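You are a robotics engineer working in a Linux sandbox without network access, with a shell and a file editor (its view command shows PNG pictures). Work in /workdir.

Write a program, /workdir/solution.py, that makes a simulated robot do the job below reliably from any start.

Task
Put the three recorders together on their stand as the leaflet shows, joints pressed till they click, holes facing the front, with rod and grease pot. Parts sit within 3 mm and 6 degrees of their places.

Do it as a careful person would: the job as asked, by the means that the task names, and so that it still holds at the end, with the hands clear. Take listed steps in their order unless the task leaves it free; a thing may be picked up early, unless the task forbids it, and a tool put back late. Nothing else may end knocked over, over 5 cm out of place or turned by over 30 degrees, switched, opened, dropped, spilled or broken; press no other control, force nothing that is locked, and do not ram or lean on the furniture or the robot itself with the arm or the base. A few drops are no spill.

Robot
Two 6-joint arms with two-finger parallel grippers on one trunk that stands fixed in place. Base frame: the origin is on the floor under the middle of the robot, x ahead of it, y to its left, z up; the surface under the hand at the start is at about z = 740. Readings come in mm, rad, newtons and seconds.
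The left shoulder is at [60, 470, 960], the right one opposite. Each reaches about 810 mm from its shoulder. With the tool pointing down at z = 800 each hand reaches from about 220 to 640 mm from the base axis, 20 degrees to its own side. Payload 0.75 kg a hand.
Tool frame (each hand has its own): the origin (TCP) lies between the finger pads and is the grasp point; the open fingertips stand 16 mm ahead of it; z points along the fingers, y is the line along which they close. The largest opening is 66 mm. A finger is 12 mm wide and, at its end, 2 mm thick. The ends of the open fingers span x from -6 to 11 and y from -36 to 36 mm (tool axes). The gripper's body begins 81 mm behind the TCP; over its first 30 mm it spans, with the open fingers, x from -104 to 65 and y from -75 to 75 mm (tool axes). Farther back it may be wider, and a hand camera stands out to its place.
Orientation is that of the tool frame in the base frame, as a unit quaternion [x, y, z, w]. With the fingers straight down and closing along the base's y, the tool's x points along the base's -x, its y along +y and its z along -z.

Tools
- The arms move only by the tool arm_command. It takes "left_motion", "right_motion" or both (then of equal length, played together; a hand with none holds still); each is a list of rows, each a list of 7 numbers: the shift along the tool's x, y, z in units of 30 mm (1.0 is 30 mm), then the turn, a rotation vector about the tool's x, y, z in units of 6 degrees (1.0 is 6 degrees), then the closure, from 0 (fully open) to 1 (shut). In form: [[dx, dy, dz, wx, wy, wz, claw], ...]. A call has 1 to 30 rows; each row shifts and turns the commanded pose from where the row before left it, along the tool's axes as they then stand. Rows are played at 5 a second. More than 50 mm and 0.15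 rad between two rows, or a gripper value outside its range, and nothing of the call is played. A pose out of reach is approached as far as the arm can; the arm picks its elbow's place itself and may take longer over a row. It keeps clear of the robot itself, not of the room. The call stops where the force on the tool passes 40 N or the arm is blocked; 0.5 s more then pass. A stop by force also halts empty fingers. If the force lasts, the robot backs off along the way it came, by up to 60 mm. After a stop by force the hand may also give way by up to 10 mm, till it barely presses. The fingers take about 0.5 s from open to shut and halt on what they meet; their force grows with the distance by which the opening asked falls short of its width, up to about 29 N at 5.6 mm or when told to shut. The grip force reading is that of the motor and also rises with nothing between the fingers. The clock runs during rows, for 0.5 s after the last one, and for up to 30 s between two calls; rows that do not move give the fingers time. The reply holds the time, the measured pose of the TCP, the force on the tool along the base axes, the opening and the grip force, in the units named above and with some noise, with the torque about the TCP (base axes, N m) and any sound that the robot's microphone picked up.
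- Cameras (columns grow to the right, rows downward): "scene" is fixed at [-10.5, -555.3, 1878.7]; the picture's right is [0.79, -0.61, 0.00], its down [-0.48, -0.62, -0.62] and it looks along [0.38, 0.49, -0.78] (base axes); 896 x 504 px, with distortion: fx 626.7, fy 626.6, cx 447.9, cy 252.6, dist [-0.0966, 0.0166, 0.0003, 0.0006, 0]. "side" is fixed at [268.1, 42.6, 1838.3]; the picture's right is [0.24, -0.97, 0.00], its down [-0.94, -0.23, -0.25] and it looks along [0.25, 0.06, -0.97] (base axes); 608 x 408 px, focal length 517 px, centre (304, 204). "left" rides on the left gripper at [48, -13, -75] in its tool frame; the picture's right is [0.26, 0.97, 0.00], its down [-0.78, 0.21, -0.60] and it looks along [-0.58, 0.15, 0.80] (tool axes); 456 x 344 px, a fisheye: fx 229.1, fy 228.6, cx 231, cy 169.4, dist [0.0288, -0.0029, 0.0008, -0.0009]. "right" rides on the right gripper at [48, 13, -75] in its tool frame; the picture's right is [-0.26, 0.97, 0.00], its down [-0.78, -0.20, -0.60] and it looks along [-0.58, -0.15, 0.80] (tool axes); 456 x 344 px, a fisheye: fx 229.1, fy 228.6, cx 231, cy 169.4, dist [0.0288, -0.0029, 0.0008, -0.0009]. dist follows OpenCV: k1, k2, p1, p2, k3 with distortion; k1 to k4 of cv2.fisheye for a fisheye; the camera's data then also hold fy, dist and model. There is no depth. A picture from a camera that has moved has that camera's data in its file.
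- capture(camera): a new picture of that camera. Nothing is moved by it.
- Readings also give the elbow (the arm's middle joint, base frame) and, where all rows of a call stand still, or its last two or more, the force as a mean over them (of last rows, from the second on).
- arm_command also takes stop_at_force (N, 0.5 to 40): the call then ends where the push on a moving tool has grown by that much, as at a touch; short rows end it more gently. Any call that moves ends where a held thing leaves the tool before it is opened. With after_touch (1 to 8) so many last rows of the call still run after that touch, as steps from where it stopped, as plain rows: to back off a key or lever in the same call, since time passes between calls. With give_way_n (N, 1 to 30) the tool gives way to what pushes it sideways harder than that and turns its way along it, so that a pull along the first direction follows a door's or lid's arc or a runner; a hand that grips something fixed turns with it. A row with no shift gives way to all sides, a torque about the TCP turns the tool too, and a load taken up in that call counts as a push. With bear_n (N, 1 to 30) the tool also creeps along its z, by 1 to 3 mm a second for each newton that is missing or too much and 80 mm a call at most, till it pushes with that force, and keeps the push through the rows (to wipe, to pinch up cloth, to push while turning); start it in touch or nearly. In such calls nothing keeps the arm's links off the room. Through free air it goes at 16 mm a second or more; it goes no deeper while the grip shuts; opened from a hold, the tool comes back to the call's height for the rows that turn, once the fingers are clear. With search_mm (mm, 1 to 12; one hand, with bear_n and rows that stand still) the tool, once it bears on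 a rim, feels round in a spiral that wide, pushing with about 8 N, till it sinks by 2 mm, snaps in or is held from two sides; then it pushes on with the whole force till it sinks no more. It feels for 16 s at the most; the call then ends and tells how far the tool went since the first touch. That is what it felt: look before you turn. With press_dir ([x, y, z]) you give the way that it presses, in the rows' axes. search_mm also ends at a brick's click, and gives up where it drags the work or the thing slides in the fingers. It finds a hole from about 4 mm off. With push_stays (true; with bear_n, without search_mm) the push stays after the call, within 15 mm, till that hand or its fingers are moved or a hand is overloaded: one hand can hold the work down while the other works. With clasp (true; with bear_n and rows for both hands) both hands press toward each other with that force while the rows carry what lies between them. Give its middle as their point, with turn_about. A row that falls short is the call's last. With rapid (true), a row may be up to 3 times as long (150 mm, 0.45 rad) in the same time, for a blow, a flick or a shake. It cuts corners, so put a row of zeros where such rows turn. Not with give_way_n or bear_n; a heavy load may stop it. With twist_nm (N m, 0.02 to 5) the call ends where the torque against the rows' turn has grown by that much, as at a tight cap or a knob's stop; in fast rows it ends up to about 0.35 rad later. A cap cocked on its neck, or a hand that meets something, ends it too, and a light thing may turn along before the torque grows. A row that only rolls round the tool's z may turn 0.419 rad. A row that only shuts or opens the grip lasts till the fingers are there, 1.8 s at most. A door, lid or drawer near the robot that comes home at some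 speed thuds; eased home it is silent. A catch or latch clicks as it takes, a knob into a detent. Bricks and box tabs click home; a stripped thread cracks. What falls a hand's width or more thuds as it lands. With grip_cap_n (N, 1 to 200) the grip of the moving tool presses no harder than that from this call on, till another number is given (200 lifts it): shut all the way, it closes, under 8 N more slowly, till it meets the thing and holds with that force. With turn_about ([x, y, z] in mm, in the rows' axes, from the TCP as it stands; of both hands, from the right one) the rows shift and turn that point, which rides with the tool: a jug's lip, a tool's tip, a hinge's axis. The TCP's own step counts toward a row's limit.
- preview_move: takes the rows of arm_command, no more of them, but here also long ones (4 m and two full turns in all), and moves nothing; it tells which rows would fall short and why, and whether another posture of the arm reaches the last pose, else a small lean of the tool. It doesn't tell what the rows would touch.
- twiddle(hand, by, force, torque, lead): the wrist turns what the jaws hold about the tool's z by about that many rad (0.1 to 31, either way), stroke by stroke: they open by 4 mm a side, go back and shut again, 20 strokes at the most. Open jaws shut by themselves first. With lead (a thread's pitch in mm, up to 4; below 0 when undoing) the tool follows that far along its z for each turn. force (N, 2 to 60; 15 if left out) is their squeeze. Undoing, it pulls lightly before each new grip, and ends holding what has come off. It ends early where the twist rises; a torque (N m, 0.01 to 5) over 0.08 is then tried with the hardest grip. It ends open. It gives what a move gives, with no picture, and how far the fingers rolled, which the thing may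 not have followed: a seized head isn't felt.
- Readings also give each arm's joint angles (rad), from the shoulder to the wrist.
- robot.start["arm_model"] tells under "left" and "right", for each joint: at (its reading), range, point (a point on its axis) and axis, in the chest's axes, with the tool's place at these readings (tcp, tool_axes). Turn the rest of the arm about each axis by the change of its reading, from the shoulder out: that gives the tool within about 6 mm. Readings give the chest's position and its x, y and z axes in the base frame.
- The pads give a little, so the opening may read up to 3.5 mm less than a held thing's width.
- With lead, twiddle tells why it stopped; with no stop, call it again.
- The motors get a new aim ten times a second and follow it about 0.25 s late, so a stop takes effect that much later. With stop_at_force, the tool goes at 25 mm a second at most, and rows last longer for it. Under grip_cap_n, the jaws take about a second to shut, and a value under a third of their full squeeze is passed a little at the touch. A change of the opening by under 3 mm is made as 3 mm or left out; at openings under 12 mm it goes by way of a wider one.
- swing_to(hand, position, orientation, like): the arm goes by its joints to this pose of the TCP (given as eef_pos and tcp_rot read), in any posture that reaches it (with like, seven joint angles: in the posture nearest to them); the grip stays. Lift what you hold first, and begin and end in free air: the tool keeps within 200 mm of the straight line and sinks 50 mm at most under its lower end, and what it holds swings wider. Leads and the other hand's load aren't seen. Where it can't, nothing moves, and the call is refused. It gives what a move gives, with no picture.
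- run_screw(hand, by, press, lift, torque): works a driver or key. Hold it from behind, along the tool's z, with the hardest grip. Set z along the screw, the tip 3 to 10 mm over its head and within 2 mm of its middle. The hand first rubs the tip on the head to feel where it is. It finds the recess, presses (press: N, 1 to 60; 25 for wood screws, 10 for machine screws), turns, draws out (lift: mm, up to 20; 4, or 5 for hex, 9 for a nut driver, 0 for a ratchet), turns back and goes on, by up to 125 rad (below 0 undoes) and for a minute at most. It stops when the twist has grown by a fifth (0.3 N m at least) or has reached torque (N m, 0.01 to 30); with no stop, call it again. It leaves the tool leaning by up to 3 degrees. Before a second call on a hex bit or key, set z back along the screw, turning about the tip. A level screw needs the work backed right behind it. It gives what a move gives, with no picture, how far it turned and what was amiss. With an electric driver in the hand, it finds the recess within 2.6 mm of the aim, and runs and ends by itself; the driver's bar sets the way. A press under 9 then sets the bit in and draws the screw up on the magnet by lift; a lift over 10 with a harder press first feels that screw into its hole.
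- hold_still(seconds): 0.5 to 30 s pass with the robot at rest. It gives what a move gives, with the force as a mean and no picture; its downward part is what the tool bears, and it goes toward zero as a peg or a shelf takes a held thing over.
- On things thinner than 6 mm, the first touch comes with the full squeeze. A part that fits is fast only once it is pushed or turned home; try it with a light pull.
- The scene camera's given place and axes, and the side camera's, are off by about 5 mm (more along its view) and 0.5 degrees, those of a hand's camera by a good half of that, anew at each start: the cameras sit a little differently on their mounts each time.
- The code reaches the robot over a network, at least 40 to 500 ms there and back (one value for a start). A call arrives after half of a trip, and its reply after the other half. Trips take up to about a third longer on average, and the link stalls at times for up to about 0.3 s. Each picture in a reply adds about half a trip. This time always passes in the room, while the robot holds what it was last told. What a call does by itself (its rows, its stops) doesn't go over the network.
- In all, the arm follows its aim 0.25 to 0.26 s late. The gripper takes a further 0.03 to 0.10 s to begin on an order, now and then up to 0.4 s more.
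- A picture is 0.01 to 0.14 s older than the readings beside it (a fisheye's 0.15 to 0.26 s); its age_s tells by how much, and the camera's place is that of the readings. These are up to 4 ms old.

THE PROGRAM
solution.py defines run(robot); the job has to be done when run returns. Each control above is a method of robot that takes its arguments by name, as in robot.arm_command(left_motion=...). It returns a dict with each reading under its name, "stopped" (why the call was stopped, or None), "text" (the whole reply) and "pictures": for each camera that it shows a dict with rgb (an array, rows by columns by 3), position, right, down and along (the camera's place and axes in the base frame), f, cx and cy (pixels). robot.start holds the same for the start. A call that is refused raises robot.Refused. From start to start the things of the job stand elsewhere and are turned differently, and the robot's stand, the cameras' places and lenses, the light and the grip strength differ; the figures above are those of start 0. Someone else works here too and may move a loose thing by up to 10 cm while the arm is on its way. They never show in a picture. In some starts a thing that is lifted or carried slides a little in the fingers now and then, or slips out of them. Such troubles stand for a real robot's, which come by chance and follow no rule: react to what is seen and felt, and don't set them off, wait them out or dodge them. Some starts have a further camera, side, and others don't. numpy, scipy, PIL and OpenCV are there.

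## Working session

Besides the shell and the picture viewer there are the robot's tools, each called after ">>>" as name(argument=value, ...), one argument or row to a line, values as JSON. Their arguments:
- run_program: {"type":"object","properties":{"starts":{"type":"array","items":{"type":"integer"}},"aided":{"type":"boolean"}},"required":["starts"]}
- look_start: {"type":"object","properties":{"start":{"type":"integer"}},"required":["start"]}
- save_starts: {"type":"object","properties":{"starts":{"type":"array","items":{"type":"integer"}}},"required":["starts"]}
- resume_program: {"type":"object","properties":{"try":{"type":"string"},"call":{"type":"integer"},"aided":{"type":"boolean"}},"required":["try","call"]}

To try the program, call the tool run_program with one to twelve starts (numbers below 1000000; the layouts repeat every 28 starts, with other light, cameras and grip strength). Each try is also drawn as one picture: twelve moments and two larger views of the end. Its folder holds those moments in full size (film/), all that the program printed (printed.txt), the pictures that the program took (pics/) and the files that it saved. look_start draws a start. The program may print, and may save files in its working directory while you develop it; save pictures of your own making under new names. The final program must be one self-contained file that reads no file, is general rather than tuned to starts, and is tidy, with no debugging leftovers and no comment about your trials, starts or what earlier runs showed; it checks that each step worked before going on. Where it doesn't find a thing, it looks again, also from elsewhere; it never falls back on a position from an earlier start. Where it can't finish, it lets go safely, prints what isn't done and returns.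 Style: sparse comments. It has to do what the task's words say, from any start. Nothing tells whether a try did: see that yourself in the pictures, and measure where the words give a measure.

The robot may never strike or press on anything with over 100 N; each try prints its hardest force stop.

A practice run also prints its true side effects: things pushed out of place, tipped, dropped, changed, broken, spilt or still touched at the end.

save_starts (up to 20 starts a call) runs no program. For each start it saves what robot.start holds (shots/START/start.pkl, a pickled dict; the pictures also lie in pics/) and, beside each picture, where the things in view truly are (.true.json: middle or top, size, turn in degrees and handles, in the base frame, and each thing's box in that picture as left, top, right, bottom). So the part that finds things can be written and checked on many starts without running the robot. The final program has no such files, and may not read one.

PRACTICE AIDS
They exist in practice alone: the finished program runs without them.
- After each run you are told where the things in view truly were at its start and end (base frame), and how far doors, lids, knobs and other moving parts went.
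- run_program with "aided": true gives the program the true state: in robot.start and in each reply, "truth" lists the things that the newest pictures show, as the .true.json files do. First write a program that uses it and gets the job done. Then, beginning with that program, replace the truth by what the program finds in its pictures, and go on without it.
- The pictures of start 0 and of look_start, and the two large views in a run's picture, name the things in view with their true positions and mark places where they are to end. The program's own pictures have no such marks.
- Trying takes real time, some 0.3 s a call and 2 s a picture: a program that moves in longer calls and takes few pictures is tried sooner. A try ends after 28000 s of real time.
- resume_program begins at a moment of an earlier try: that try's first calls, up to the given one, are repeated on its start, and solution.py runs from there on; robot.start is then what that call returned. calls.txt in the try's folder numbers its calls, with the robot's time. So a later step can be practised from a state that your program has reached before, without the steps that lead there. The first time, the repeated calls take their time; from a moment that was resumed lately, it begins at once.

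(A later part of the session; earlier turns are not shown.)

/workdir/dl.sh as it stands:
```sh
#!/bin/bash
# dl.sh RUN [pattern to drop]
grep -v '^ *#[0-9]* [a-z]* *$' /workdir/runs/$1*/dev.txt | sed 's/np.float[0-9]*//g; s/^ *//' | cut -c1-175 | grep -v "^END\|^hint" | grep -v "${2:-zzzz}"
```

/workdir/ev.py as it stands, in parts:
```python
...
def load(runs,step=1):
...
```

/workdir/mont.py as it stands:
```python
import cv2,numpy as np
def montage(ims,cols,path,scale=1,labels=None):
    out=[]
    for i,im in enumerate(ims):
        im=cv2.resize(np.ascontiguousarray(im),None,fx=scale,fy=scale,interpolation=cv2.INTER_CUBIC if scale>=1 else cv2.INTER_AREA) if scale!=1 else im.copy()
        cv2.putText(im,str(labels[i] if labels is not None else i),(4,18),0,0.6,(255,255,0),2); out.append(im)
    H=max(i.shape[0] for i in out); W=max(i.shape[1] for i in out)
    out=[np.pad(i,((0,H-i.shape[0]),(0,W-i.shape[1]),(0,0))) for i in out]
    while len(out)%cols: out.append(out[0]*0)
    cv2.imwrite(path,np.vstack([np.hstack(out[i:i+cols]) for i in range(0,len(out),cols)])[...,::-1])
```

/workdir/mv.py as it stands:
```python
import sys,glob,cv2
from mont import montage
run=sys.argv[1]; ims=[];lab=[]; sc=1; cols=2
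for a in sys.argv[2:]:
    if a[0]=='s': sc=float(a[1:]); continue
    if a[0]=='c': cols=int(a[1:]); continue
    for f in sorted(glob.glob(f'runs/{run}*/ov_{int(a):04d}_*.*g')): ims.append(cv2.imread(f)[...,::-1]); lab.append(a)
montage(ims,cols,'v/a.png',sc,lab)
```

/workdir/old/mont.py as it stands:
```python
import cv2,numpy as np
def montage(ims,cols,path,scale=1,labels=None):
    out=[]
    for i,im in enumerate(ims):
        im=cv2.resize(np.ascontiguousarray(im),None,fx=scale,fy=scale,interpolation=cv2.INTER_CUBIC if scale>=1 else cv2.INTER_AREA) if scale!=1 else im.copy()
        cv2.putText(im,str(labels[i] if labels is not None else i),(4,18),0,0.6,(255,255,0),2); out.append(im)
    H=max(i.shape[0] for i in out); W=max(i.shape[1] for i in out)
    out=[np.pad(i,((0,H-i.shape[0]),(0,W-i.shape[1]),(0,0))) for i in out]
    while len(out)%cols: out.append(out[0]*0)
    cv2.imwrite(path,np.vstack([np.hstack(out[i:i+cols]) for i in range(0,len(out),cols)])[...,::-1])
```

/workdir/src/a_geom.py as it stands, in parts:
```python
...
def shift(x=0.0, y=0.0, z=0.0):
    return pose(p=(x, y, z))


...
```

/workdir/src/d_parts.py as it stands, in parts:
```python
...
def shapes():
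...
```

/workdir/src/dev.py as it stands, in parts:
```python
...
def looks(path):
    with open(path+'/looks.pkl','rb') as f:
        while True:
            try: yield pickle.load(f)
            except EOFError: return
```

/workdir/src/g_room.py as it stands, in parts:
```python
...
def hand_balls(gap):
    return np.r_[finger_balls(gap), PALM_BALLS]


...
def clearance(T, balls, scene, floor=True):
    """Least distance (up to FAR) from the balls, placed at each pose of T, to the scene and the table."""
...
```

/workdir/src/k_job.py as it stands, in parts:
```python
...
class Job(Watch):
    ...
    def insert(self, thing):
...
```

View /workdir/v/a.png

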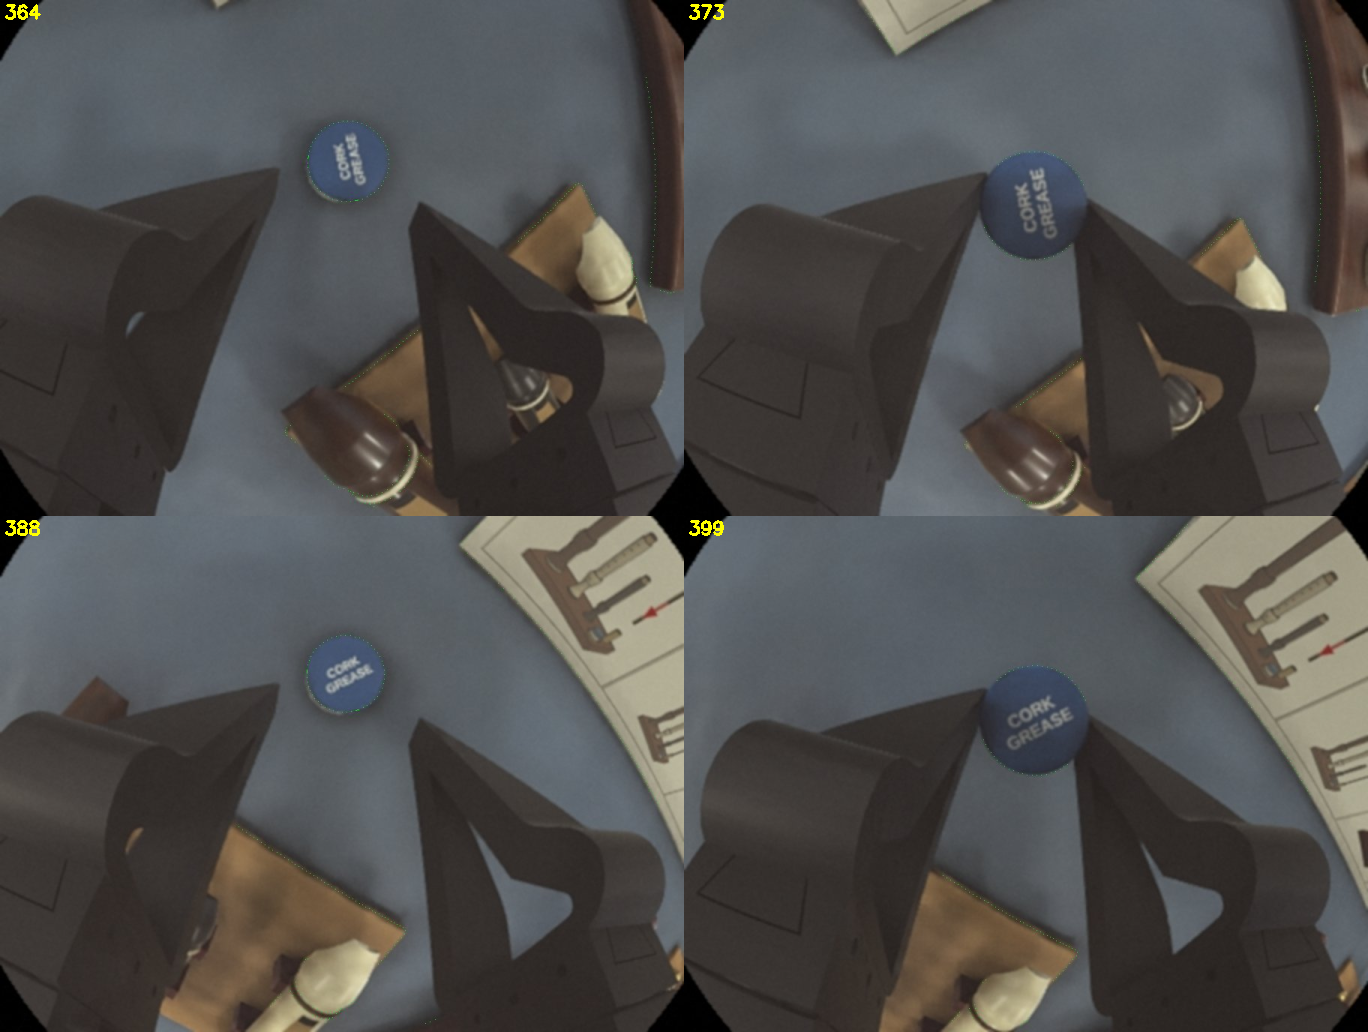

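```bash
cd /workdir; sed -n 150,270p src/e_world.py; cat src/f_find.py
```

```text
        self.P[:, thing.at] = self.P[:, thing.at] @ A.T

    def learn_roll(self, thing, camera, roll, noise):
        h = (adjoint(inv(thing.pose)) @ (thing.jacobian(self.n) - camera.jacobian(self.n)))[5]
        if roll ** 2 > 6 * (h @ self.P @ h + noise ** 2):
            self.loosen(thing, np.r_[np.zeros(5), roll])
        gain = self.P @ h / (h @ self.P @ h + noise ** 2)
        self.P -= np.outer(gain, h @ self.P)
        self.nudge(gain * roll)

    def doubt(self, node, other, T):
        """Covariance of the motion of node against other, about and along the pose T."""
        A = adjoint(inv(T)) @ (node.jacobian(self.n) - other.jacobian(self.n))
        return A @ self.P @ A.T

    def note(self, reply):
        for arm in self.arms.values():
            before = arm.read
            arm.note(reply)
            step = np.abs(gap_between(before, arm.read) * (1, 1, 1, 150, 150, 150)).max()
            kept = np.exp(-step / 150)
            play = slice(arm.at.stop - 6, arm.at.stop)
            self.P[play] *= kept
            self.P[:, play] *= kept
            self.P[play, play] += np.diag((1 - kept ** 2) * PLAY ** 2)
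            arm.play = arm.play * kept
            arm.refresh()

    def view(self, camera, picture):
        view = View(camera, picture)
        if camera in HANDS:
            arm = self.arms[camera]
            # A picture's pose is finer than the arm's own reading.
            arm.trim = inv(arm.read) @ view.read @ inv(self.mounts[camera])
            arm.refresh()
        return view

    def nudge(self, x):
        for node in self.nodes:
            if node.local is not None:
                node.nudge(x[node.at])

    def placed(self):
        return [thing for thing in self.things.values() if thing.known]

    def scene(self, camera=None, without=None):
        scene = [(thing.solids, thing.pose) for thing in self.placed() if not thing.within(without)]
        scene.append((PLATFORM, np.eye(4)))
        for hand, arm in self.arms.items():
            scene += arm.scene()[:2 if hand == camera else None]
        return scene

    def leverage(self, view, C, camera, edges, things):
        """For each thing: its edges, how they move with it (or swell), and how it moves with the state."""
        pull = np.einsum("ni,nij->nj", edges.normals, edges.motion(view, C))
        for k in np.unique(edges.owner):
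            i = np.flatnonzero(edges.owner == k)
            middle = things[k].middle
            J = np.c_[pull[i], np.cross(edges.points[i] - middle, pull[i]), edges.outward[i]]
            A = adjoint(pose(p=-middle)) @ (things[k].jacobian(self.n) - camera.jacobian(self.n))
            yield things[k], i, J, A

    def align(self, view, wanted):
        """Pull the state onto the edges in a picture, coarse to fine."""
        things, camera = self.placed(), self.cameras[view.camera]
        total, information, support, width = np.zeros(self.n), np.zeros((self.n, self.n)), {}, None
        while width != 1.0:
            C = camera.pose
            edges = Edges(view, C, self.scene(view.camera), [k for k, t in enumerate(things) if t in wanted], 4.0)
            groups = [g for g in self.leverage(view, C, camera, edges, things) if len(g[1]) >= 5]
            if not groups:
                break
            gates = [np.sqrt(((J[:, :6] @ (A @ self.P @ A.T)) * J[:, :6]).sum(1)) for _, _, J, A in groups]
            widest = np.clip(1.3 * max(np.percentile(gate, 80) for gate in gates), 1.7, 22)
            width = widest if width is None else max(0.68 * width, 1.0)
            gates = [np.clip(1.3 * gate, 1.7, widest) * width / widest for gate in gates]
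            shifts, likeness = edges.peaks(view, int(2.5 * width) + 2)
            x = np.zeros(self.n)
            for _ in range(3):
                information, pull = np.zeros((self.n, self.n)), np.zeros(self.n)
                for (thing, i, J, A), gate in zip(groups, gates):
                    gate = np.maximum(gate, 1.0)
                    near = likeness[i] * np.exp(-0.5 * ((shifts[i] - (J[:, :6] @ (A @ x))[:, None]) / gate[:, None]) ** 2)
                    mass = near.sum(1)
                    weighted = J.T * (mass / (mass + 0.1) / gate ** 2)
                    H = weighted @ J
                    damp = np.linalg.inv(np.eye(7) + H @ MISFIT)
                    information += A.T @ (damp @ H)[:6, :6] @ A
                    pull += A.T @ (damp @ weighted @ ((near * shifts[i]).sum(1) / (mass + 1e-9)))[:6]
                    support[thing] = (len(i), (mass > 0.25).mean())
                x = np.linalg.solve(np.eye(self.n) + self.P @ information, self.P @ pull - total)
            self.nudge(x)
            total += x
        return total, information, support

    def rehearse(self, view, thing):
        """A thing's edge points in a picture and the share of them that is borne out, without learning from it."""
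        states = [(node, dict(vars(node))) for node in self.nodes + [arm.chain for arm in self.arms.values()]]
        support = self.align(view, {thing})[2]
        for node, state in states:
            vars(node).update(state)
        return support.get(thing, (0, 0))

    def fit(self, view, wanted=None, enough=0.35):
        """Learn from a picture. Returns for each thing in view how many edge points it has and what share was seen."""
        wanted, report = set(wanted or self.placed()), {}
        while True:
            total, information, support = self.align(view, wanted)
            report.update(support)
            absent = {thing for thing, (_, share) in support.items() if share < enough}
            if not absent:
                P = np.linalg.solve(np.eye(self.n) + self.P @ information, self.P)
                self.P = (P + P.T) / 2
                return report
            self.nudge(-total)
            wanted -= absent
from e_world import *

# ---------------------------------------------------------------- finding things on the table

CONTRAST = (tones(PALETTE) - tones(PALETTE[PAINT["table"]])) * np.float32([0.85, 0.75, 0.75])
LEEWAY = np.float32([0.26, 0.11, 0.06]) + np.float32([0.1, 0.2, 0.25]) * np.abs(CONTRAST)
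LEEWAY[PAINT["table"]] = 0.24, 0.055, 0.04


def resemblance(tone, paint):
    d = tone - CONTRAST[paint]
    d[..., 1] += 0.33 * np.minimum(d[..., 0], 0) * (paint == PAINT["table"])
    d /= LEEWAY[paint]
    return 1 / (1 + (np.einsum("...i,...i->...", d, d) / 4) ** 2)


class Survey:
    """A picture set against what the world explains without one thing, in order to find that thing."""

    def __init__(self, world, view, thing):
        self.view, self.C = view, world.cameras[view.camera].pose
        self.thing, self.eye = thing, self.C[:3, 3]
        self.parts = [(t.solids, t.relative(thing)) for t in world.things.values() if t.within(thing)]
        w, h = view.lens.size
        pixels = np.stack(np.meshgrid(np.arange(1, w, 3), np.arange(1, h, 3)), -1)
        cast_in = cast(world.scene(view.camera, thing), self.eye, view.rays(self.C, pixels.reshape(-1, 2)))
        depth, paint = (np.where(view.inside(pixels), a.reshape(pixels.shape[:2]), 0) for a in cast_in[:2])

        def full(image, grow=1):
            image = cv2.dilate(image.astype(np.float32), np.ones((grow, grow)))
            return cv2.resize(image, None, fx=3, fy=3, interpolation=cv2.INTER_NEAREST)[:h - 1, :w - 1]

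        self.depth = -full(-depth, 1)
        self.depth = np.where(full(paint == PAINT["robot"], 3) > 0, -full(-depth, 3), self.depth)
        tone = tones(cv2.GaussianBlur(view.rgb, (0, 0), 0.7))[:self.depth.shape[0], :self.depth.shape[1]]
        table = tone[full(paint == PAINT["table"]) > 0]
        if len(table) > 2000:
            tone -= np.median(table[table[:, 1] < np.percentile(table[:, 1], 70)], 0)
        else:
            tone -= tones(PALETTE[PAINT["table"]])
        self.tone = tone
        self.explained = resemblance(tone, PAINT["table"])
        for p in set(np.unique(paint)) - {PAINT["table"], PAINT["other"]}:
            near = full(paint == p, 3) > 0
            self.explained[near] = np.maximum(self.explained[near], resemblance(tone[near], p))
        self.modelled = full((paint != PAINT["other"]) & (paint < PAINT["beak"]))

    def template(self, T, n):
        """Points on the thing at T as the camera would see it, their paints, and points just around it."""
        centre = apply(T, self.thing.centre)
        frame = tool_pose(centre, centre - self.eye, (0.1, 0.2, 1))
        step = np.clip(self.thing.radius / 5, 2, 20)
        side = np.arange(-1.15 * self.thing.reach - 12, 1.15 * self.thing.reach + 12, step)
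        grid = apply(frame, np.stack(np.meshgrid(side, side, [0]), -1).reshape(-1, 3))
        rays = unit(grid - self.eye)
        depth, paint, owner = cast([(solids, T @ L) for solids, L in self.parts], self.eye, rays)
        hit = (owner >= 0).reshape(len(side), -1).astype(np.uint8)
        wide = int(max(1, round(2.5 * np.linalg.norm(centre - self.eye) / self.view.lens.f[0] / step)))
        ring = cv2.dilate(hit, np.ones((2 * wide + 1,) * 2)) - cv2.dilate(hit, np.ones((2 * wide - 1,) * 2))
        points = self.eye + rays * np.minimum(depth, np.where(owner < 0, np.linalg.norm(grid - self.eye, axis=1), np.inf))[:, None]
        inner, outer = (np.random.default_rng(0).permutation(np.flatnonzero(mask))[:k] for mask, k in ((hit, n), (ring, n // 2)))
        return apply(inv(T), points[np.r_[inner, outer]]), paint[inner]

    def score(self, template, poses):
        """How well the picture shows the template at each pose, 1 at best."""
        points, paint = template
        n = len(paint)
        local = apply(inv(self.C) @ poses, points).astype(np.float32)
        x, y = np.moveaxis(np.clip(self.view.lens.project(local) + 0.5, 0, np.array(self.depth.shape[::-1]) - 1).astype(int), -1, 0)
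        seen = (self.depth[y, x] > np.linalg.norm(local, axis=-1) - 25) & (local[..., 2] > 0)
        explained, weight = self.explained[y, x], seen * (0.3 + 0.7 * self.modelled[y, x])
        like = resemblance(self.tone[y[:, :n], x[:, :n]], paint)
        inner = (1 - explained[:, :n]) * (0.35 + 0.65 * like) - explained[:, :n] * (1 - like)
        outer = np.where(weight[:, n:] > 0.5, 1 - explained[:, n:], 0.4)
        return (inner * weight[:, :n]).sum(1) / max(n, 1) - 0.5 * outer.sum(1) / max(len(points) - n, 1)

    def rating(self, T):
        return self.score(self.template(T, 400), T[None])[0]

    def refine(self, place, resting, step, turned):
        for k in range(5):
            template = self.template(flat(*place[:2], TABLE_Z, place[2]) @ resting, 400)
            steps = np.arange(-2, 3) * 0.55 ** (k + 1)
            tries = place + np.stack(np.meshgrid(steps * step, steps * step, steps * turned if turned else [0]), -1).reshape(-1, 3)
            scores = self.score(template, flat(tries[:, 0], tries[:, 1], TABLE_Z, tries[:, 2]) @ resting)
            place = tries[scores.argmax()]
        return scores.max(), place

    def search(self, resting, yaws, area):
        """The likeliest places (score, (x, y, yaw)) in area for the thing when it rests on the table like this."""
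        step = np.clip(self.thing.radius / 2.5, 4, 22)
        found = []
        for xs in np.array_split(np.arange(*area[0], step), np.ptp(area[0]) // 300 + 1):
            for ys in np.array_split(np.arange(*area[1], step), np.ptp(area[1]) // 300 + 1):
                x, y = (a.ravel() for a in np.meshgrid(xs, ys))
                shown = self.view.inside(self.view.project(self.C, np.c_[x, y, 0 * x + TABLE_Z]))
                x, y = x[shown], y[shown]
                for yaw in yaws if len(x) else ():
                    template = self.template(flat(x.mean(), y.mean(), TABLE_Z, yaw) @ resting, 70)
                    scores = self.score(template, flat(x, y, TABLE_Z, yaw) @ resting)
                    found += [(scores[k], np.array([x[k], y[k], yaw])) for k in np.argsort(-scores)[:3]]
        distinct = []
        for score, place in sorted(found, key=lambda f: -f[0]):
            if len(distinct) < 4 and score > 0.05 and all(
                    np.hypot(*(place - p)[:2]) > 2.5 * step or abs(wrap(place[2] - p[2])) > 1 for p in distinct):
                distinct.append(place)
        turned = abs(yaws[1] - yaws[0]) if len(yaws) > 1 else 0
        return sorted((self.refine(place, resting, step, turned) for place in distinct), key=lambda f: -f[0])


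# ---------------------------------------------------------------- which way a joint faces

ROLLS = np.arange(-90, 90) * 2 * DEG


def mark_templates(colour, half, angle, u, v, blur):
    """A hole or window as it may look, in tones over the surface offsets u (round) and v (along)."""
    body = PALETTE[PAINT[colour]]
    if angle is None:
        rho = np.hypot(u, v)[..., None] / half
        looks = [((0.8, 1.3), 1), ((0.8, 1.0), 0)] if colour != "cream" else [((0.3, 1.0), 0)]
        canvases = [body * np.where(rho < 1, a, np.where(rho < 1.33, b * np.array([1.06, 1, 0.94]) ** warm, 1)) for (a, b), warm in looks]
    else:
        window = (np.abs(v) < half) & (np.abs(u) < angle * (1 - 0.09 * v / half))
        slot = (v >= half) & (v < 1.5 * half) & (np.abs(u) < 0.78 * angle)
        canvases = [np.where(window[..., None], PALETTE[PAINT["cork"]], np.where(slot[..., None], PALETTE[PAINT["dark"]], body))]
    return [tones(cv2.GaussianBlur(c.astype(np.float32), (0, 0), blur[0], sigmaY=blur[1])) for c in canvases]


def relief(patches):
    """Patches (..., rows, columns, tones) without the streaks and bands of plain shading."""
    patches = patches - patches.mean(-2, keepdims=True)
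    patches = patches - patches.mean(-3, keepdims=True)
    saddle = np.outer(*(np.linspace(-1, 1, n) for n in patches.shape[-3:-1]))[..., None]
    return (patches - saddle * (patches * saddle).sum((-3, -2), keepdims=True) / (saddle ** 2).sum()) * (1, 0.35, 0.2)


def match_marks(view, C, scene, thing):
    """For each of ROLLS: how well the picture matches the marks turned by that much, and on how many pixels."""
    T, eye = thing.pose, C[:3, 3]
    x, y, eye_z = apply(inv(T), eye)
    ahead = int(round(np.arctan2(x, -y) / (2 * DEG))) + np.arange(-36, 37)
    likeness, pixels = np.zeros((2, len(ROLLS)))
    for z, half, angle in marks(thing.colour, thing.kind):
        r, distance = thing.solids[0].radius(z), np.linalg.norm((x, y, eye_z - z))
        pixel, squash = distance / view.lens.f[0], np.hypot(x, y) / distance
        if half < (2.0 if thing.colour == "black" else 1.1) * pixel or squash < 0.4:
            continue
        v = np.linspace(-1, 1, 21) * (1.6 * half + pixel if angle is None else 1.6 * half)
        wide = int(np.ceil((v[-1] / r if angle is None else angle + 10 * DEG) / (2 * DEG)))
        u = np.arange(-wide, wide + 1) * 2 * DEG
        blur = 1.15 * pixel / r / (2 * DEG), 1.15 * pixel / squash / (v[1] - v[0])
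        templates = relief(np.array(mark_templates(thing.colour, half, angle, *np.meshgrid(u * (r if angle is None else 1), v), blur)))
        best, area = np.zeros((2, len(ahead) - 2 * wide))
        for lift in (0, -0.6, 0.6):
            heights = (z + lift + v)[:, None, None]
            points = apply(T, heading(ahead * 2 * DEG - np.pi / 2) * thing.solids[0].radius(heights) + heights * EZ)
            at = view.project(C, points)
            if not lift:
                sight = (points - eye)[::2].reshape(-1, 3)
                shown = (cast(scene, eye, unit(sight))[0] > np.linalg.norm(sight, axis=1) - 2).reshape(-1, len(ahead))
                shown = np.convolve(~(shown & view.inside(at[::2], 2)).all(0), np.ones(len(u)), "valid") == 0
                area = shown * np.cos(np.linspace(-1, 1, len(shown)) * (len(shown) - 1) * DEG) * squash * np.ptp(u) * r * np.ptp(v) / pixel ** 2
            windows = relief(np.moveaxis(np.lib.stride_tricks.sliding_window_view(tones(sample(view.rgb, at)), len(u), 1), (1, 2), (0, 3)))
            ncc = np.einsum("nrck,trck->tn", windows, templates) / np.sqrt(
                np.outer((templates ** 2).sum((1, 2, 3)), (windows ** 2).sum((1, 2, 3)) + 1e-9))
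            best = np.maximum(best, ncc.max(0)) if lift else ncc.max(0)
        columns = (ahead[wide:-wide] + 90) % 180
        likeness[columns] += best * area
        pixels[columns] += area
    return likeness / np.maximum(pixels, 1), pixels
```

```bash
cd /workdir; ./dl.sh 020_start17 "^creep\|^doubt\|^locate\|^marks" | awk '/checkpoint survey/{f=1} /checkpoint rod/{f=0} f' | grep -v "^#\|^face" | cut -c1-150 | head -120
```

```text
== checkpoint survey call 36 clock 98.4 cpu 14 [stand [-7.8  2.1  0. ] tilt 0.0/0 yaw 29.6/30.0]
recheck cream foot 0.19
ways l inf l inf r 9.0 r 7.4
took black foot right h 23 tilt 45 off 0.7 gap 14.4 of 16.1
relay black foot direct inf over 5.4
ways l 5.0 l 7.9 r 7.4 r 7.2
took black foot left h 47 tilt 60 off 2.3 gap 21.2 of 22.4
entered 27.1 of 31.0 [-1.63 -0.1 ] [-0.7, 0.2, 0.8]
lowered 2.0 [5.2, -4.7, 5.1]
recheck stand -0.06
askew black [142.92] True [(1.2)]
swivel black foot by -71.5 cost 1.2
took black foot left h 47 tilt 60 off 1.0 gap 19.9 of 22.4
turned -71.1
askew black [72.19] True [(3.4)]
swivel black foot by -72.2 cost 1.3
took black foot left h 47 tilt 60 off 1.8 gap 21.1 of 22.4
turned -72.2
askew black [0.95] True [(1.4)]
== checkpoint black foot call 191 clock 352.6 cpu 36 [stand [-6.7  2.1  0.1] tilt 0.0/0 yaw 29.1/29.0] [black foot [ 0.6  0.3 -0.6] tilt 0.2/0 yaw 30.
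ways l 0.2 l 7.0 r inf r inf
took cream foot left h 31 tilt 60 off 0.3 gap 19.2 of 19.1
entered 41.4 of 42.0 [-0.51 -0.16] [-1.0, 1.4, 1.5]
lowered 39.6 [1.4, -1.9, 2.9]
!! the cream foot did not go in
entered 38.1 of 42.0 [ 1.11 -1.01] [0.8, -1.6, 1.3]
lowered -0.4 [3.3, -3.3, 6.3]
askew cream [-1.36] True [(1.1)]
== checkpoint cream foot call 277 clock 515.0 cpu 49 [stand [-6.8  2.1  0.1] tilt 0.1/0 yaw 28.9/29.0] [cream foot [ 0.2 -0.4 -0.1] tilt 0.1/0 yaw 27.
ways l inf l inf r 0.3 r 7.1
took brown foot right h 45 tilt 60 off 0.5 gap 24.2 of 24.9
entered 56.6 of 62.0 [0.25 0.35] [-0.4, 0.4, 1.4]
lowered 0.6 [-1.9, -1.5, 5.4]
MISS brown foot 1
askew brown [1.38] True [(1.1)]
== checkpoint brown foot call 345 clock 631.9 cpu 59 [stand [-7.2  2.4  0.1] tilt 0.1/0 yaw 28.6/29.0] [brown foot [0.6 0.  0.3] tilt 0.2/0 yaw 29.9/2
ways l 6.9 l 7.1 r inf r inf
took pot left h 16 tilt 45 off 0.5 gap 28.7 of 29.8
recheck stand 0.06
!! the stand is not where it was
recheck stand 0.01
!! the stand is not where it was
recheck stand 0.05
!! the stand is not where it was
entered 2.5 of 6.0 [-0.41 -0.52] [-1.3, -0.2, 1.9]
lowered 1.4 [0.5, -2.1, 9.6]
== checkpoint pot call 409 clock 707.3 cpu 66 [stand [-7.2  1.6  0. ] tilt 0.1/0 yaw 28.7/29.0] [pot [-0.1  0.3  0.2] tilt 0.1/0 yaw -21.1/50.0]
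ways l inf l inf l inf r inf r 32.3 r 8.0
recheck brown middle -0.02
recheck brown middle -0.02
took black middle right h 61 tilt -30 off 4.1 gap 16.0 of 17.3
recheck brown middle 0.02
regrasp black middle direct inf over 2.1
took black middle left h 98 tilt 15 off 1.3 gap 14.4 of 18.4
show black middle 0.92 [-11. -38.]
recheck long rest 0.42
recheck brown middle 0.22
show black middle 0.94 [  6. -32.]
show black middle 0.71 [-16. -11.]
show black middle 0.78 [ 10. -20.]
entered 10.0 of 10.7 [-0.3  -1.17] [-2.3, 1.9, 3.9]
heard snap
pressed 7 ['snap'] 20.23 2.4
MISS black foot 1
askew black [1.49 1.1 ] True [(2.3), (0.6)]
== checkpoint black middle call 577 clock 1068.5 cpu 115 [stand [-7.4  2.6  0.1] tilt 0.1/0 yaw 28.5/29.0] [black foot [ 0.5 -0.1 -0.7] tilt 0.1/0 yaw
ways l inf l inf l inf r inf r 31.0 r 7.1
recheck brown middle 0.11
took cream middle right h 64 tilt -15 off 1.1 gap 17.6 of 20.3
regrasp cream middle direct inf over 1.2
UNSEEN cream middle
took cream middle left h 96 tilt 15 off 1.9 gap 17.2 of 21.1
recheck stand 0.19
recheck long rest -0.12
entered 12.6 of 12.8 [-0.51 -2.48] [-1.4, 2.2, 5.5]
heard snap
pressed 6 ['snap'] 17.8 1.5
askew cream [-2.06  1.58] True [(1.0), (0.9)]
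== checkpoint cream middle call 650 clock 1195.9 cpu 128 [stand [-7.4  2.8  0. ] tilt 0.1/0 yaw 28.5/29.0] [cream foot [ 0.3 -0.7 -0.5] tilt 0.2/0 yaw
ways l inf l inf l inf r 4.3 r 31.2
took brown middle right h 114 tilt -15 off 1.5 gap 24.2 of 27.2
show brown middle 0.16 [46. 23.]
recheck long rest -0.08
entered 13.1 of 16.8 [0.7  0.25] [-1.1, -1.2, 1.7]
heard snap
pressed 5 ['snap'] 15.47 0.5
askew brown [2.99 3.24] True [(1.7), (0.6)]
swivel brown foot by -3.1 cost 0.1
took brown foot left h 45 tilt 15 off 1.9 gap 22.4 of 24.9
turned -3.4
askew brown [-0.87 -0.68] True [(1.8), (0.6)]
== checkpoint brown middle call 733 clock 1351.2 cpu 144 [stand [-7.4  2.8  0.1] tilt 0.1/0 yaw 28.5/28.0] [brown foot [ 1.  -0.9  0.4] tilt 0.3/0 yaw
ways l inf l inf l inf r inf r 32.2 r 8.6
took rod right h 153 tilt -15 off 1.9 gap 2.3 of 5.2
regrasp rod direct inf over 1.6
took rod left h 184 tilt 15 off 1.8 gap 10.3 of 13.2
entered 31.6 of 38.0 [-0.52 -0.88] [0.5, -0.2, 1.0]
lowered 0.5 [0.6, -0.2, 1.0]
```

```bash
cd /workdir; ./dl.sh 020_start17 "^creep\|^doubt\|^marks" | grep -A1 "recheck stand\|recheck brown middle -" | grep -v "^--" | head -40
```

```text
recheck stand -0.06
locate left stand 0.24 [461.68  10.95] -1 210 0.07 was -0.06 67
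recheck stand 0.06
#365 left stand:211/0.3 pot:63/0.4 [pot [ 1.4 -3.2 -0.8] tilt 6.1/2 yaw -21.5/49.0]
recheck stand 0.01
#369 left stand:200/0.3 leaflet:99/0.2 pot:60/0.4 [pot [ 0.2 -1.   0.8] tilt 4.1/4 yaw -21.5/49.0]
recheck stand 0.05
#373 left stand:195/0.3 pot:72/0.7 [pot [ 0.3 -1.5  0.9] tilt 1.2/0 yaw -21.6/49.0]
recheck brown middle -0.02
#412 right brown middle:60/0.2
recheck brown middle -0.02
#415 right brown middle:61/0.2
recheck stand 0.19
locate right stand 0.22 [483.46  32.07] 23 54 0.41 was 0.19 18
recheck stand -0.14
#871 left stand:30/0.2
```

```bash
cd /workdir; ./dl.sh 020_start17 "^creep\|^doubt\|^marks" | grep -B3 -A3 "recheck stand -0.06"; python3 mv.py 020_start17 365 373 412 871 s0.75 c2
```

```text
entered 27.1 of 31.0 [-1.63 -0.1 ] [-0.7, 0.2, 0.8]
lowered 2.0 [5.2, -4.7, 5.1]
face black foot 0.93 left [82. 10. 20.]
recheck stand -0.06
locate left stand 0.24 [461.68  10.95] -1 210 0.07 was -0.06 67
locate left stand 0.24 [461.68  10.95] 179 156 0.10 was -0.06 67
locate left stand 0.17 [492.14 -51.21] 90 272 0.07 was -0.06 67
```

View /workdir/v/a.png

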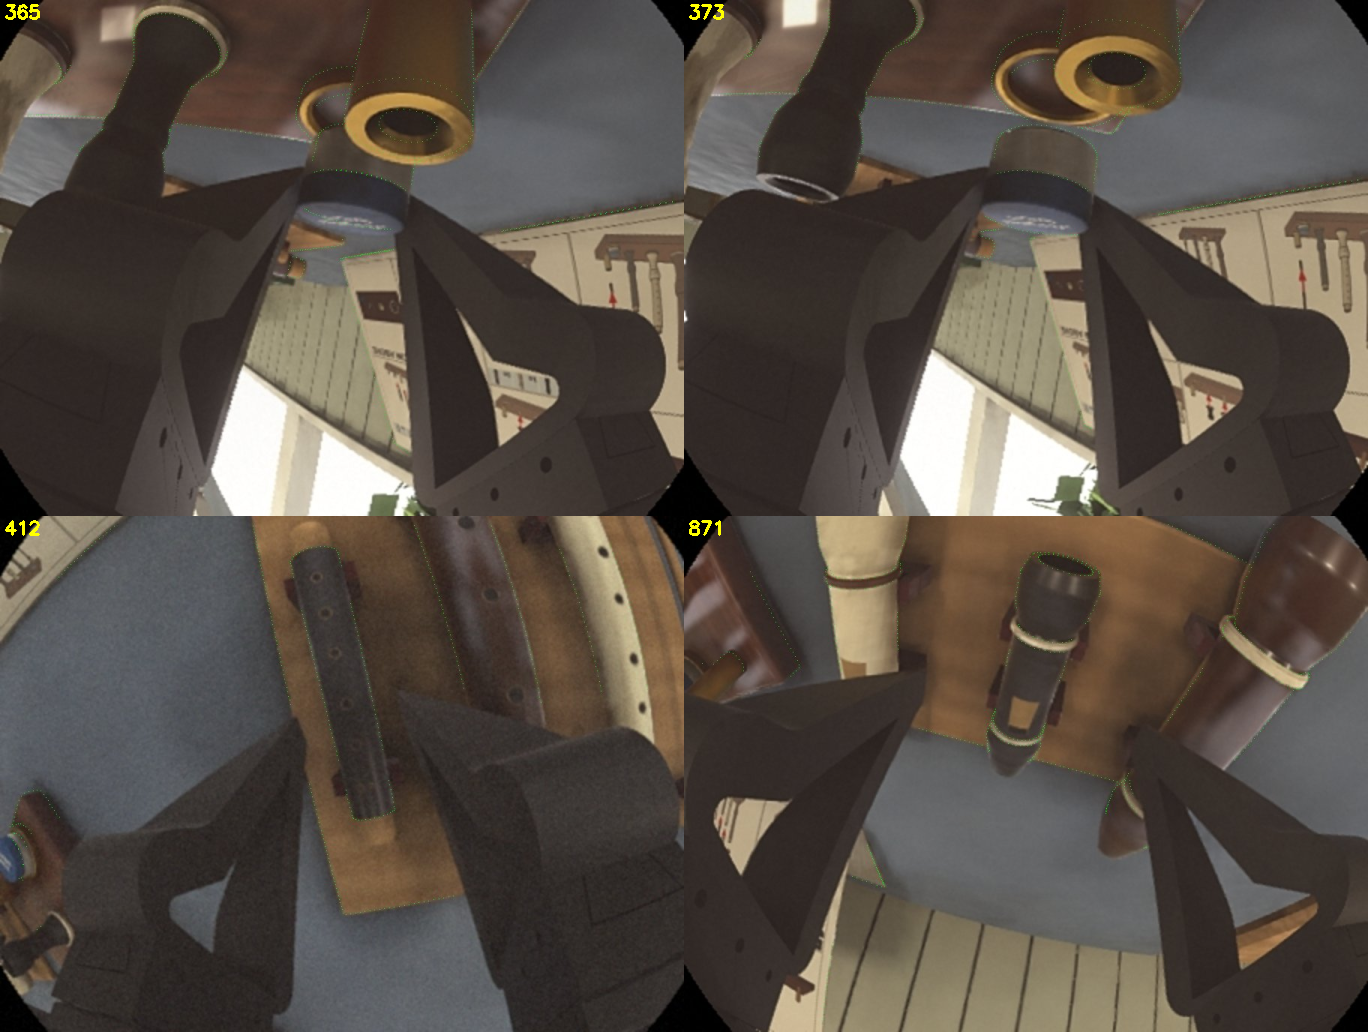

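```bash
cd /workdir; for r in 016_start0 017_start1 017_start13 019_start3 020_start4 020_start5 020_start12 020_start17; do grep -h "took" runs/$r/dev.txt | sed 's/.* off \([0-9.]*\) .*/\1/' | tr '\n' ' '; echo; done; grep -n -B8 "took black head left h 45 tilt 0 off 3.7" runs/020_start5/dev.txt | cut -c1-140; cat > t3.py <<'E'
import sys,pickle,glob,numpy as np
run,a,b,h=sys.argv[1],int(sys.argv[2]),int(sys.argv[3]),sys.argv[4]
L=pickle.load(open(glob.glob('/workdir/runs/'+run+'*')[0]+'/log.pkl','rb'))['log']
np.set_printoptions(precision=2,suppress=True,linewidth=170)
pq=None
for n in range(a,b+1):
    name,kw,r=L[n-1]
    if h+'_eef_pos' not in r: print(n,name); continue
    m=np.array(kw.get(h+'_motion',[[0]*7])); q=np.degrees(r[h+'_joint angles'])[[0,1,3,4,5,6]]
    print(n,name[:4],len(m),(m[:,:3].sum(0)*30).round(1),r[h+'_eef_pos'],r[h+'_force'],r[h+'_finger_gap'],None if pq is None else q-pq); pq=q
E
```

```text
0.8 1.3 0.7 1.3 2.0 1.4 1.5 1.5 1.1 1.9 0.2 1.4 0.9 1.1 0.9 1.7 1.8 1.3 1.7 0.7 
2.0 0.7 0.5 1.6 0.6 1.3 0.4 0.4 0.5 0.6 2.4 0.8 1.0 0.7 0.5 1.8 1.3 0.5 1.0 0.4 
1.0 3.4 1.4 1.2 2.1 0.6 1.4 2.5 2.0 0.6 1.1 0.7 
0.8 1.4 1.8 0.8 0.6 1.8 1.6 0.6 0.5 1.9 0.5 0.9 0.4 1.3 3.1 0.6 0.6 0.7 1.6 0.4 0.9 0.8 0.4 1.6 
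0.6 1.3 2.0 0.7 1.1 1.7 0.8 1.9 0.6 2.9 1.2 0.8 1.6 2.3 4.2 0.9 0.6 3.3 2.0 4.4 0.6 1.4 
1.9 0.9 0.6 0.5 0.5 0.5 1.9 0.6 0.9 0.7 0.9 1.2 0.6 1.3 3.7 0.9 0.6 1.5 
1.1 1.5 0.6 0.6 0.4 0.3 0.4 1.7 0.7 0.7 0.7 1.7 2.8 1.2 0.6 0.3 0.6 2.7 0.3 0.5 0.4 0.3 1.8 1.5 1.6 
0.7 2.3 1.0 1.8 0.3 0.5 0.5 4.1 1.3 1.1 1.9 1.5 1.9 1.9 1.8 2.0 0.4 0.6 0.5 3.6 2.6 0.9 0.4 0.9 1.9 1.1 1.4 
540-    END rows left 3.3 0.22 0.05 -0.16 0.19 0.56 -0.17 0.0 0.77 0.2 -0.0 -0.31 -0.07
541-    #586 left 
542-    #589 left 
543-    took black head left h 33 tilt 0 off 1.3 gap 29.2 of 19.4
544-    !! the fingers missed the black head
545-    ways l 2.0 l 31.7 r inf r inf r inf
546-    #601 left 
547-    #604 left 
548:    took black head left h 45 tilt 0 off 3.7 gap 15.5 of 19.7
```

```bash
cd /workdir; python3 t3.py 020_start5 600 613 left; grep -B4 "took black middle right h 61" runs/020_start17/dev.txt | cut -c1-80; python3 t3.py 020_start17 411 424 right;  grep -B4 "took black head left h 45 tilt -15 off 4.4" runs/020_start4/dev.txt | cut -c1-80; python3 t3.py 020_start4 804 817 left
```

```text
600 arm_ 3 [0. 0. 0.] [555.4, 255.3, 817.0] [-3.8, 2.0, 0.7] 37.1 None
601 capture
602 arm_ 1 [ 5.8 -2.3 11.6] [554.0, 253.0, 810.2] [0.3, -0.4, 1.4] 37.1 [ 0.4   0.29  0.8  -0.46 -1.38  0.57]
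603 arm_ 1 [ -4.8   0.6 -14.4] [552.8, 253.9, 805.7] [4.1, -1.9, -1.3] 37.1 [ 0.    0.    0.92  0.   -1.09  0.  ]
604 capture
605 arm_ 4 [ 4.8  2.3 49.3] [553.2, 255.0, 772.4] [-2.3, 0.0, 1.7] 37.1 [-0.17  3.27  0.69  0.   -3.84 -0.17]
606 arm_ 1 [-5.7 -2.7 -2.8] [555.9, 253.7, 773.3] [-3.6, 1.9, 0.6] 37.1 [-0.11  0.11 -0.4   0.29 -0.4   0.  ]
607 arm_ 1 [4.8 0.5 3.4] [557.8, 252.9, 774.0] [-1.0, 0.4, 0.9] 37.1 [ 0.    0.   -0.17  0.11 -0.29 -0.4 ]
608 arm_ 1 [3.3 0.8 2. ] [554.6, 253.7, 771.1] [-0.8, 0.5, 0.8] 37.1 [ 0.17  0.29  0.17 -0.34  0.52  0.29]
609 arm_ 1 [ -4.3  -1.2 -11.6] [552.0, 254.4, 769.9] [2.1, -0.8, -0.9] 37.1 [0.   0.11 0.   0.23 0.57 0.23]
610 arm_ 3 [0. 0. 0.] [552.2, 253.6, 769.9] [1.5, -1.4, 0.5] 15.5 [ 0.   -0.11  0.    0.17 -0.11 -0.23]
611 arm_ 5 [ -6.4  -2.1 -51.5] [552.4, 253.8, 813.1] [-0.3, 0.0, -2.8] 15.5 [ 0.   -4.07 -0.86 -0.06  5.04  0.11]
612 capture
613 arm_ 12 [-109.2 -139.7  -52.7] [597.9, 112.7, 951.6] [-2.3, 2.4, -0.2] 15.5 [ 11.4  -14.09  16.16 -33.75 -56.21  23.49]
    recheck brown middle -0.02
    #412 right brown middle:60/0.2
    recheck brown middle -0.02
    #415 right brown middle:61/0.2
    took black middle right h 61 tilt -30 off 4.1 gap 16.0 of 17.3
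411 arm_ 3 [0. 0. 0.] [582.5, -184.0, 800.3] [3.9, 2.8, -1.3] 30.9 None
412 capture
413 arm_ 1 [-1.8  1.3 15.3] [587.8, -186.0, 798.8] [-2.6, -2.0, 1.0] 30.9 [-0.52  0.57 -0.69 -0.23 -0.4  -0.06]
414 arm_ 1 [-1.4 -4.5 -2. ] [587.4, -184.0, 798.4] [-3.8, -2.0, 1.3] 30.9 [ 0.11  0.11 -0.23  0.29  0.   -0.11]
415 capture
416 arm_ 5 [ 1.   1.1 37.9] [606.0, -182.1, 767.9] [-3.1, -2.1, 1.3] 30.9 [-0.69  6.76 -6.99 -0.57  0.11 -0.92]
417 arm_ 1 [  7.9   2.7 -11.3] [605.1, -184.0, 767.0] [2.2, 1.8, -1.5] 30.9 [-0.11  0.    0.    0.29  0.57 -0.46]
418 arm_ 1 [1.4 0.4 0.1] [605.7, -185.4, 766.9] [4.2, 3.6, -2.6] 30.9 [-0.23 -0.17  0.4   0.23 -0.46  0.29]
419 arm_ 1 [-0.5 -2.1 -1.1] [606.3, -186.3, 767.6] [4.9, 2.1, -2.9] 30.9 [ 0.   -0.11  0.23 -0.74 -0.11  0.11]
420 arm_ 1 [-8.1 -1.2 10.1] [607.4, -183.1, 770.5] [-3.6, -3.1, 0.4] 30.9 [ 0.11  0.11 -0.69  0.34  0.17  0.06]
421 arm_ 3 [0. 0. 0.] [607.6, -182.8, 770.7] [-2.4, -2.3, 2.2] 16.0 [ 0.    0.   -0.23  0.46  0.11 -0.57]
422 arm_ 5 [ 33.4   0.7 -53.1] [606.2, -181.9, 814.9] [1.3, 0.9, -2.1] 16.0 [ 0.   -4.93  0.4   2.35  3.72 -3.04]
423 capture
424 arm_ 13 [-61.1 -87.1 -46.6] [563.7, -81.4, 862.8] [3.2, 3.4, -1.2] 16.0 [  4.93 -11.46  22.    -4.53 -40.74  70.3 ]
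    END swing left 2.0 -0.0 0.16 -0.03 1.31 0.08 -1.55 0.0 0.14 -0.08 0.1 -0.01 
    END rows left 1.6 0.13 -0.15 0.58 -0.19 -0.78 0.38 0.0 -0.03 -0.42 0.11 -0.3
    #809 left 
    #811 left 
    took black head left h 45 tilt -15 off 4.4 gap 28.9 of 19.7
804 capture
805 arm_ 24 [ 141.1 -206.2   41. ] [689.2, 434.8, 971.9] [-2.9, 1.4, 1.5] 66.0 None
806 swin 1 [0 0 0] [674.1, 456.2, 914.4] [-3.3, 1.1, 0.4] 66.0 [ 0.74  3.04 -1.89 11.69 15.3  21.49]
807 arm_ 15 [120.5 -63.3  28.8] [581.1, 449.0, 813.7] [-3.5, 0.8, 0.6] 66.0 [ 1.49  5.56 -3.32 20.23 34.78 56.44]
808 arm_ 3 [0. 0. 0.] [580.7, 448.5, 813.3] [-0.4, -0.2, 2.1] 37.0 [ 0.    0.11 -0.11  0.23  0.23  0.  ]
809 capture
810 arm_ 1 [-2.6  3.5  5.8] [583.1, 451.4, 807.6] [-3.1, -0.5, 0.5] 37.0 [-0.29  1.09 -0.86 -0.11  0.11 -0.8 ]
811 capture
812 arm_ 5 [-0.5  0.1 37. ] [591.9, 454.1, 771.7] [-2.8, -0.2, 0.5] 37.0 [-0.4   5.44 -2.23 -0.29 -3.09  0.  ]
813 arm_ 1 [-1.9 -1.  -4.9] [593.8, 454.0, 771.9] [1.1, -0.9, -0.3] 37.0 [-0.11  0.    0.    0.4  -0.52  0.  ]
814 arm_ 1 [-0.  -1.  -6.5] [592.1, 453.3, 771.1] [4.7, -1.0, -2.7] 37.0 [ 0.11  0.    0.34 -0.23 -0.11  0.4 ]
815 arm_ 1 [-6.1 -0.3 -3.1] [591.6, 453.4, 771.6] [0.8, -0.3, -1.6] 37.0 [ 0.   -0.11 -0.11 -0.11  0.4  -0.23]
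816 arm_ 1 [-1.9  0.5  0.1] [595.4, 453.9, 775.2] [-0.3, 0.8, -2.6] 37.0 [ 0.    0.   -0.69  0.    0.23 -0.4 ]
817 arm_ 3 [0. 0. 0.] [595.8, 454.3, 775.9] [1.8, -0.4, 0.4] 28.9 [ 0.   -0.11  0.   -0.17  0.    0.23]
```

```bash
cd /workdir; export OMP_NUM_THREADS=1 OPENBLAS_NUM_THREADS=1; cp -r src old/src3; cat > t.py <<'E'
import sys; sys.path.insert(0,'/workdir/src')
from dev import *
L={l['n']:l for l in looks('runs/020_start12') if l['n'] in (411,426)}
a,b=L[411],L[426]
tool=a['robot'][3]; G=inv(a['poses']['pot'])@tool; print(len(a['robot']),G[:3,3])
T=b['poses']['pot']@G
S=shapes(); scene=[(S['black foot'],b['poses']['black foot'])]
rng=np.random.default_rng(0)
def dense(gap):
    P=[]
    for side,hs in FINGERS.items():
        for h in hs:
            c=h.corners; i,j=rng.integers(len(c),size=(2,4000)); t=rng.random((4000,1)); P.append(c[i]*t+c[j]*(1-t)+(0,side*gap/2,0))
    P=np.concatenate(P); return np.c_[P,np.zeros(len(P))]
for gap,back in ((29,0),(42.8,0),(42.8,10),(42.8,20),(42.8,45),(66,45)):
    X=(T@shift(z=-back))[None]
    print(gap,back,clearance(X,hand_balls(gap),scene,False),clearance(X,dense(gap),scene,False))
E
python3 t.py
```

```text
8 [-7.2  -4.41 23.24]
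29 0 [4.74] [1.16]
42.8 0 [10.83] [7.76]
42.8 10 [11.58] [7.79]
42.8 20 [11.61] [8.5]
42.8 45 [15.26] [12.57]
66 45 [23.44] [20.79]
```

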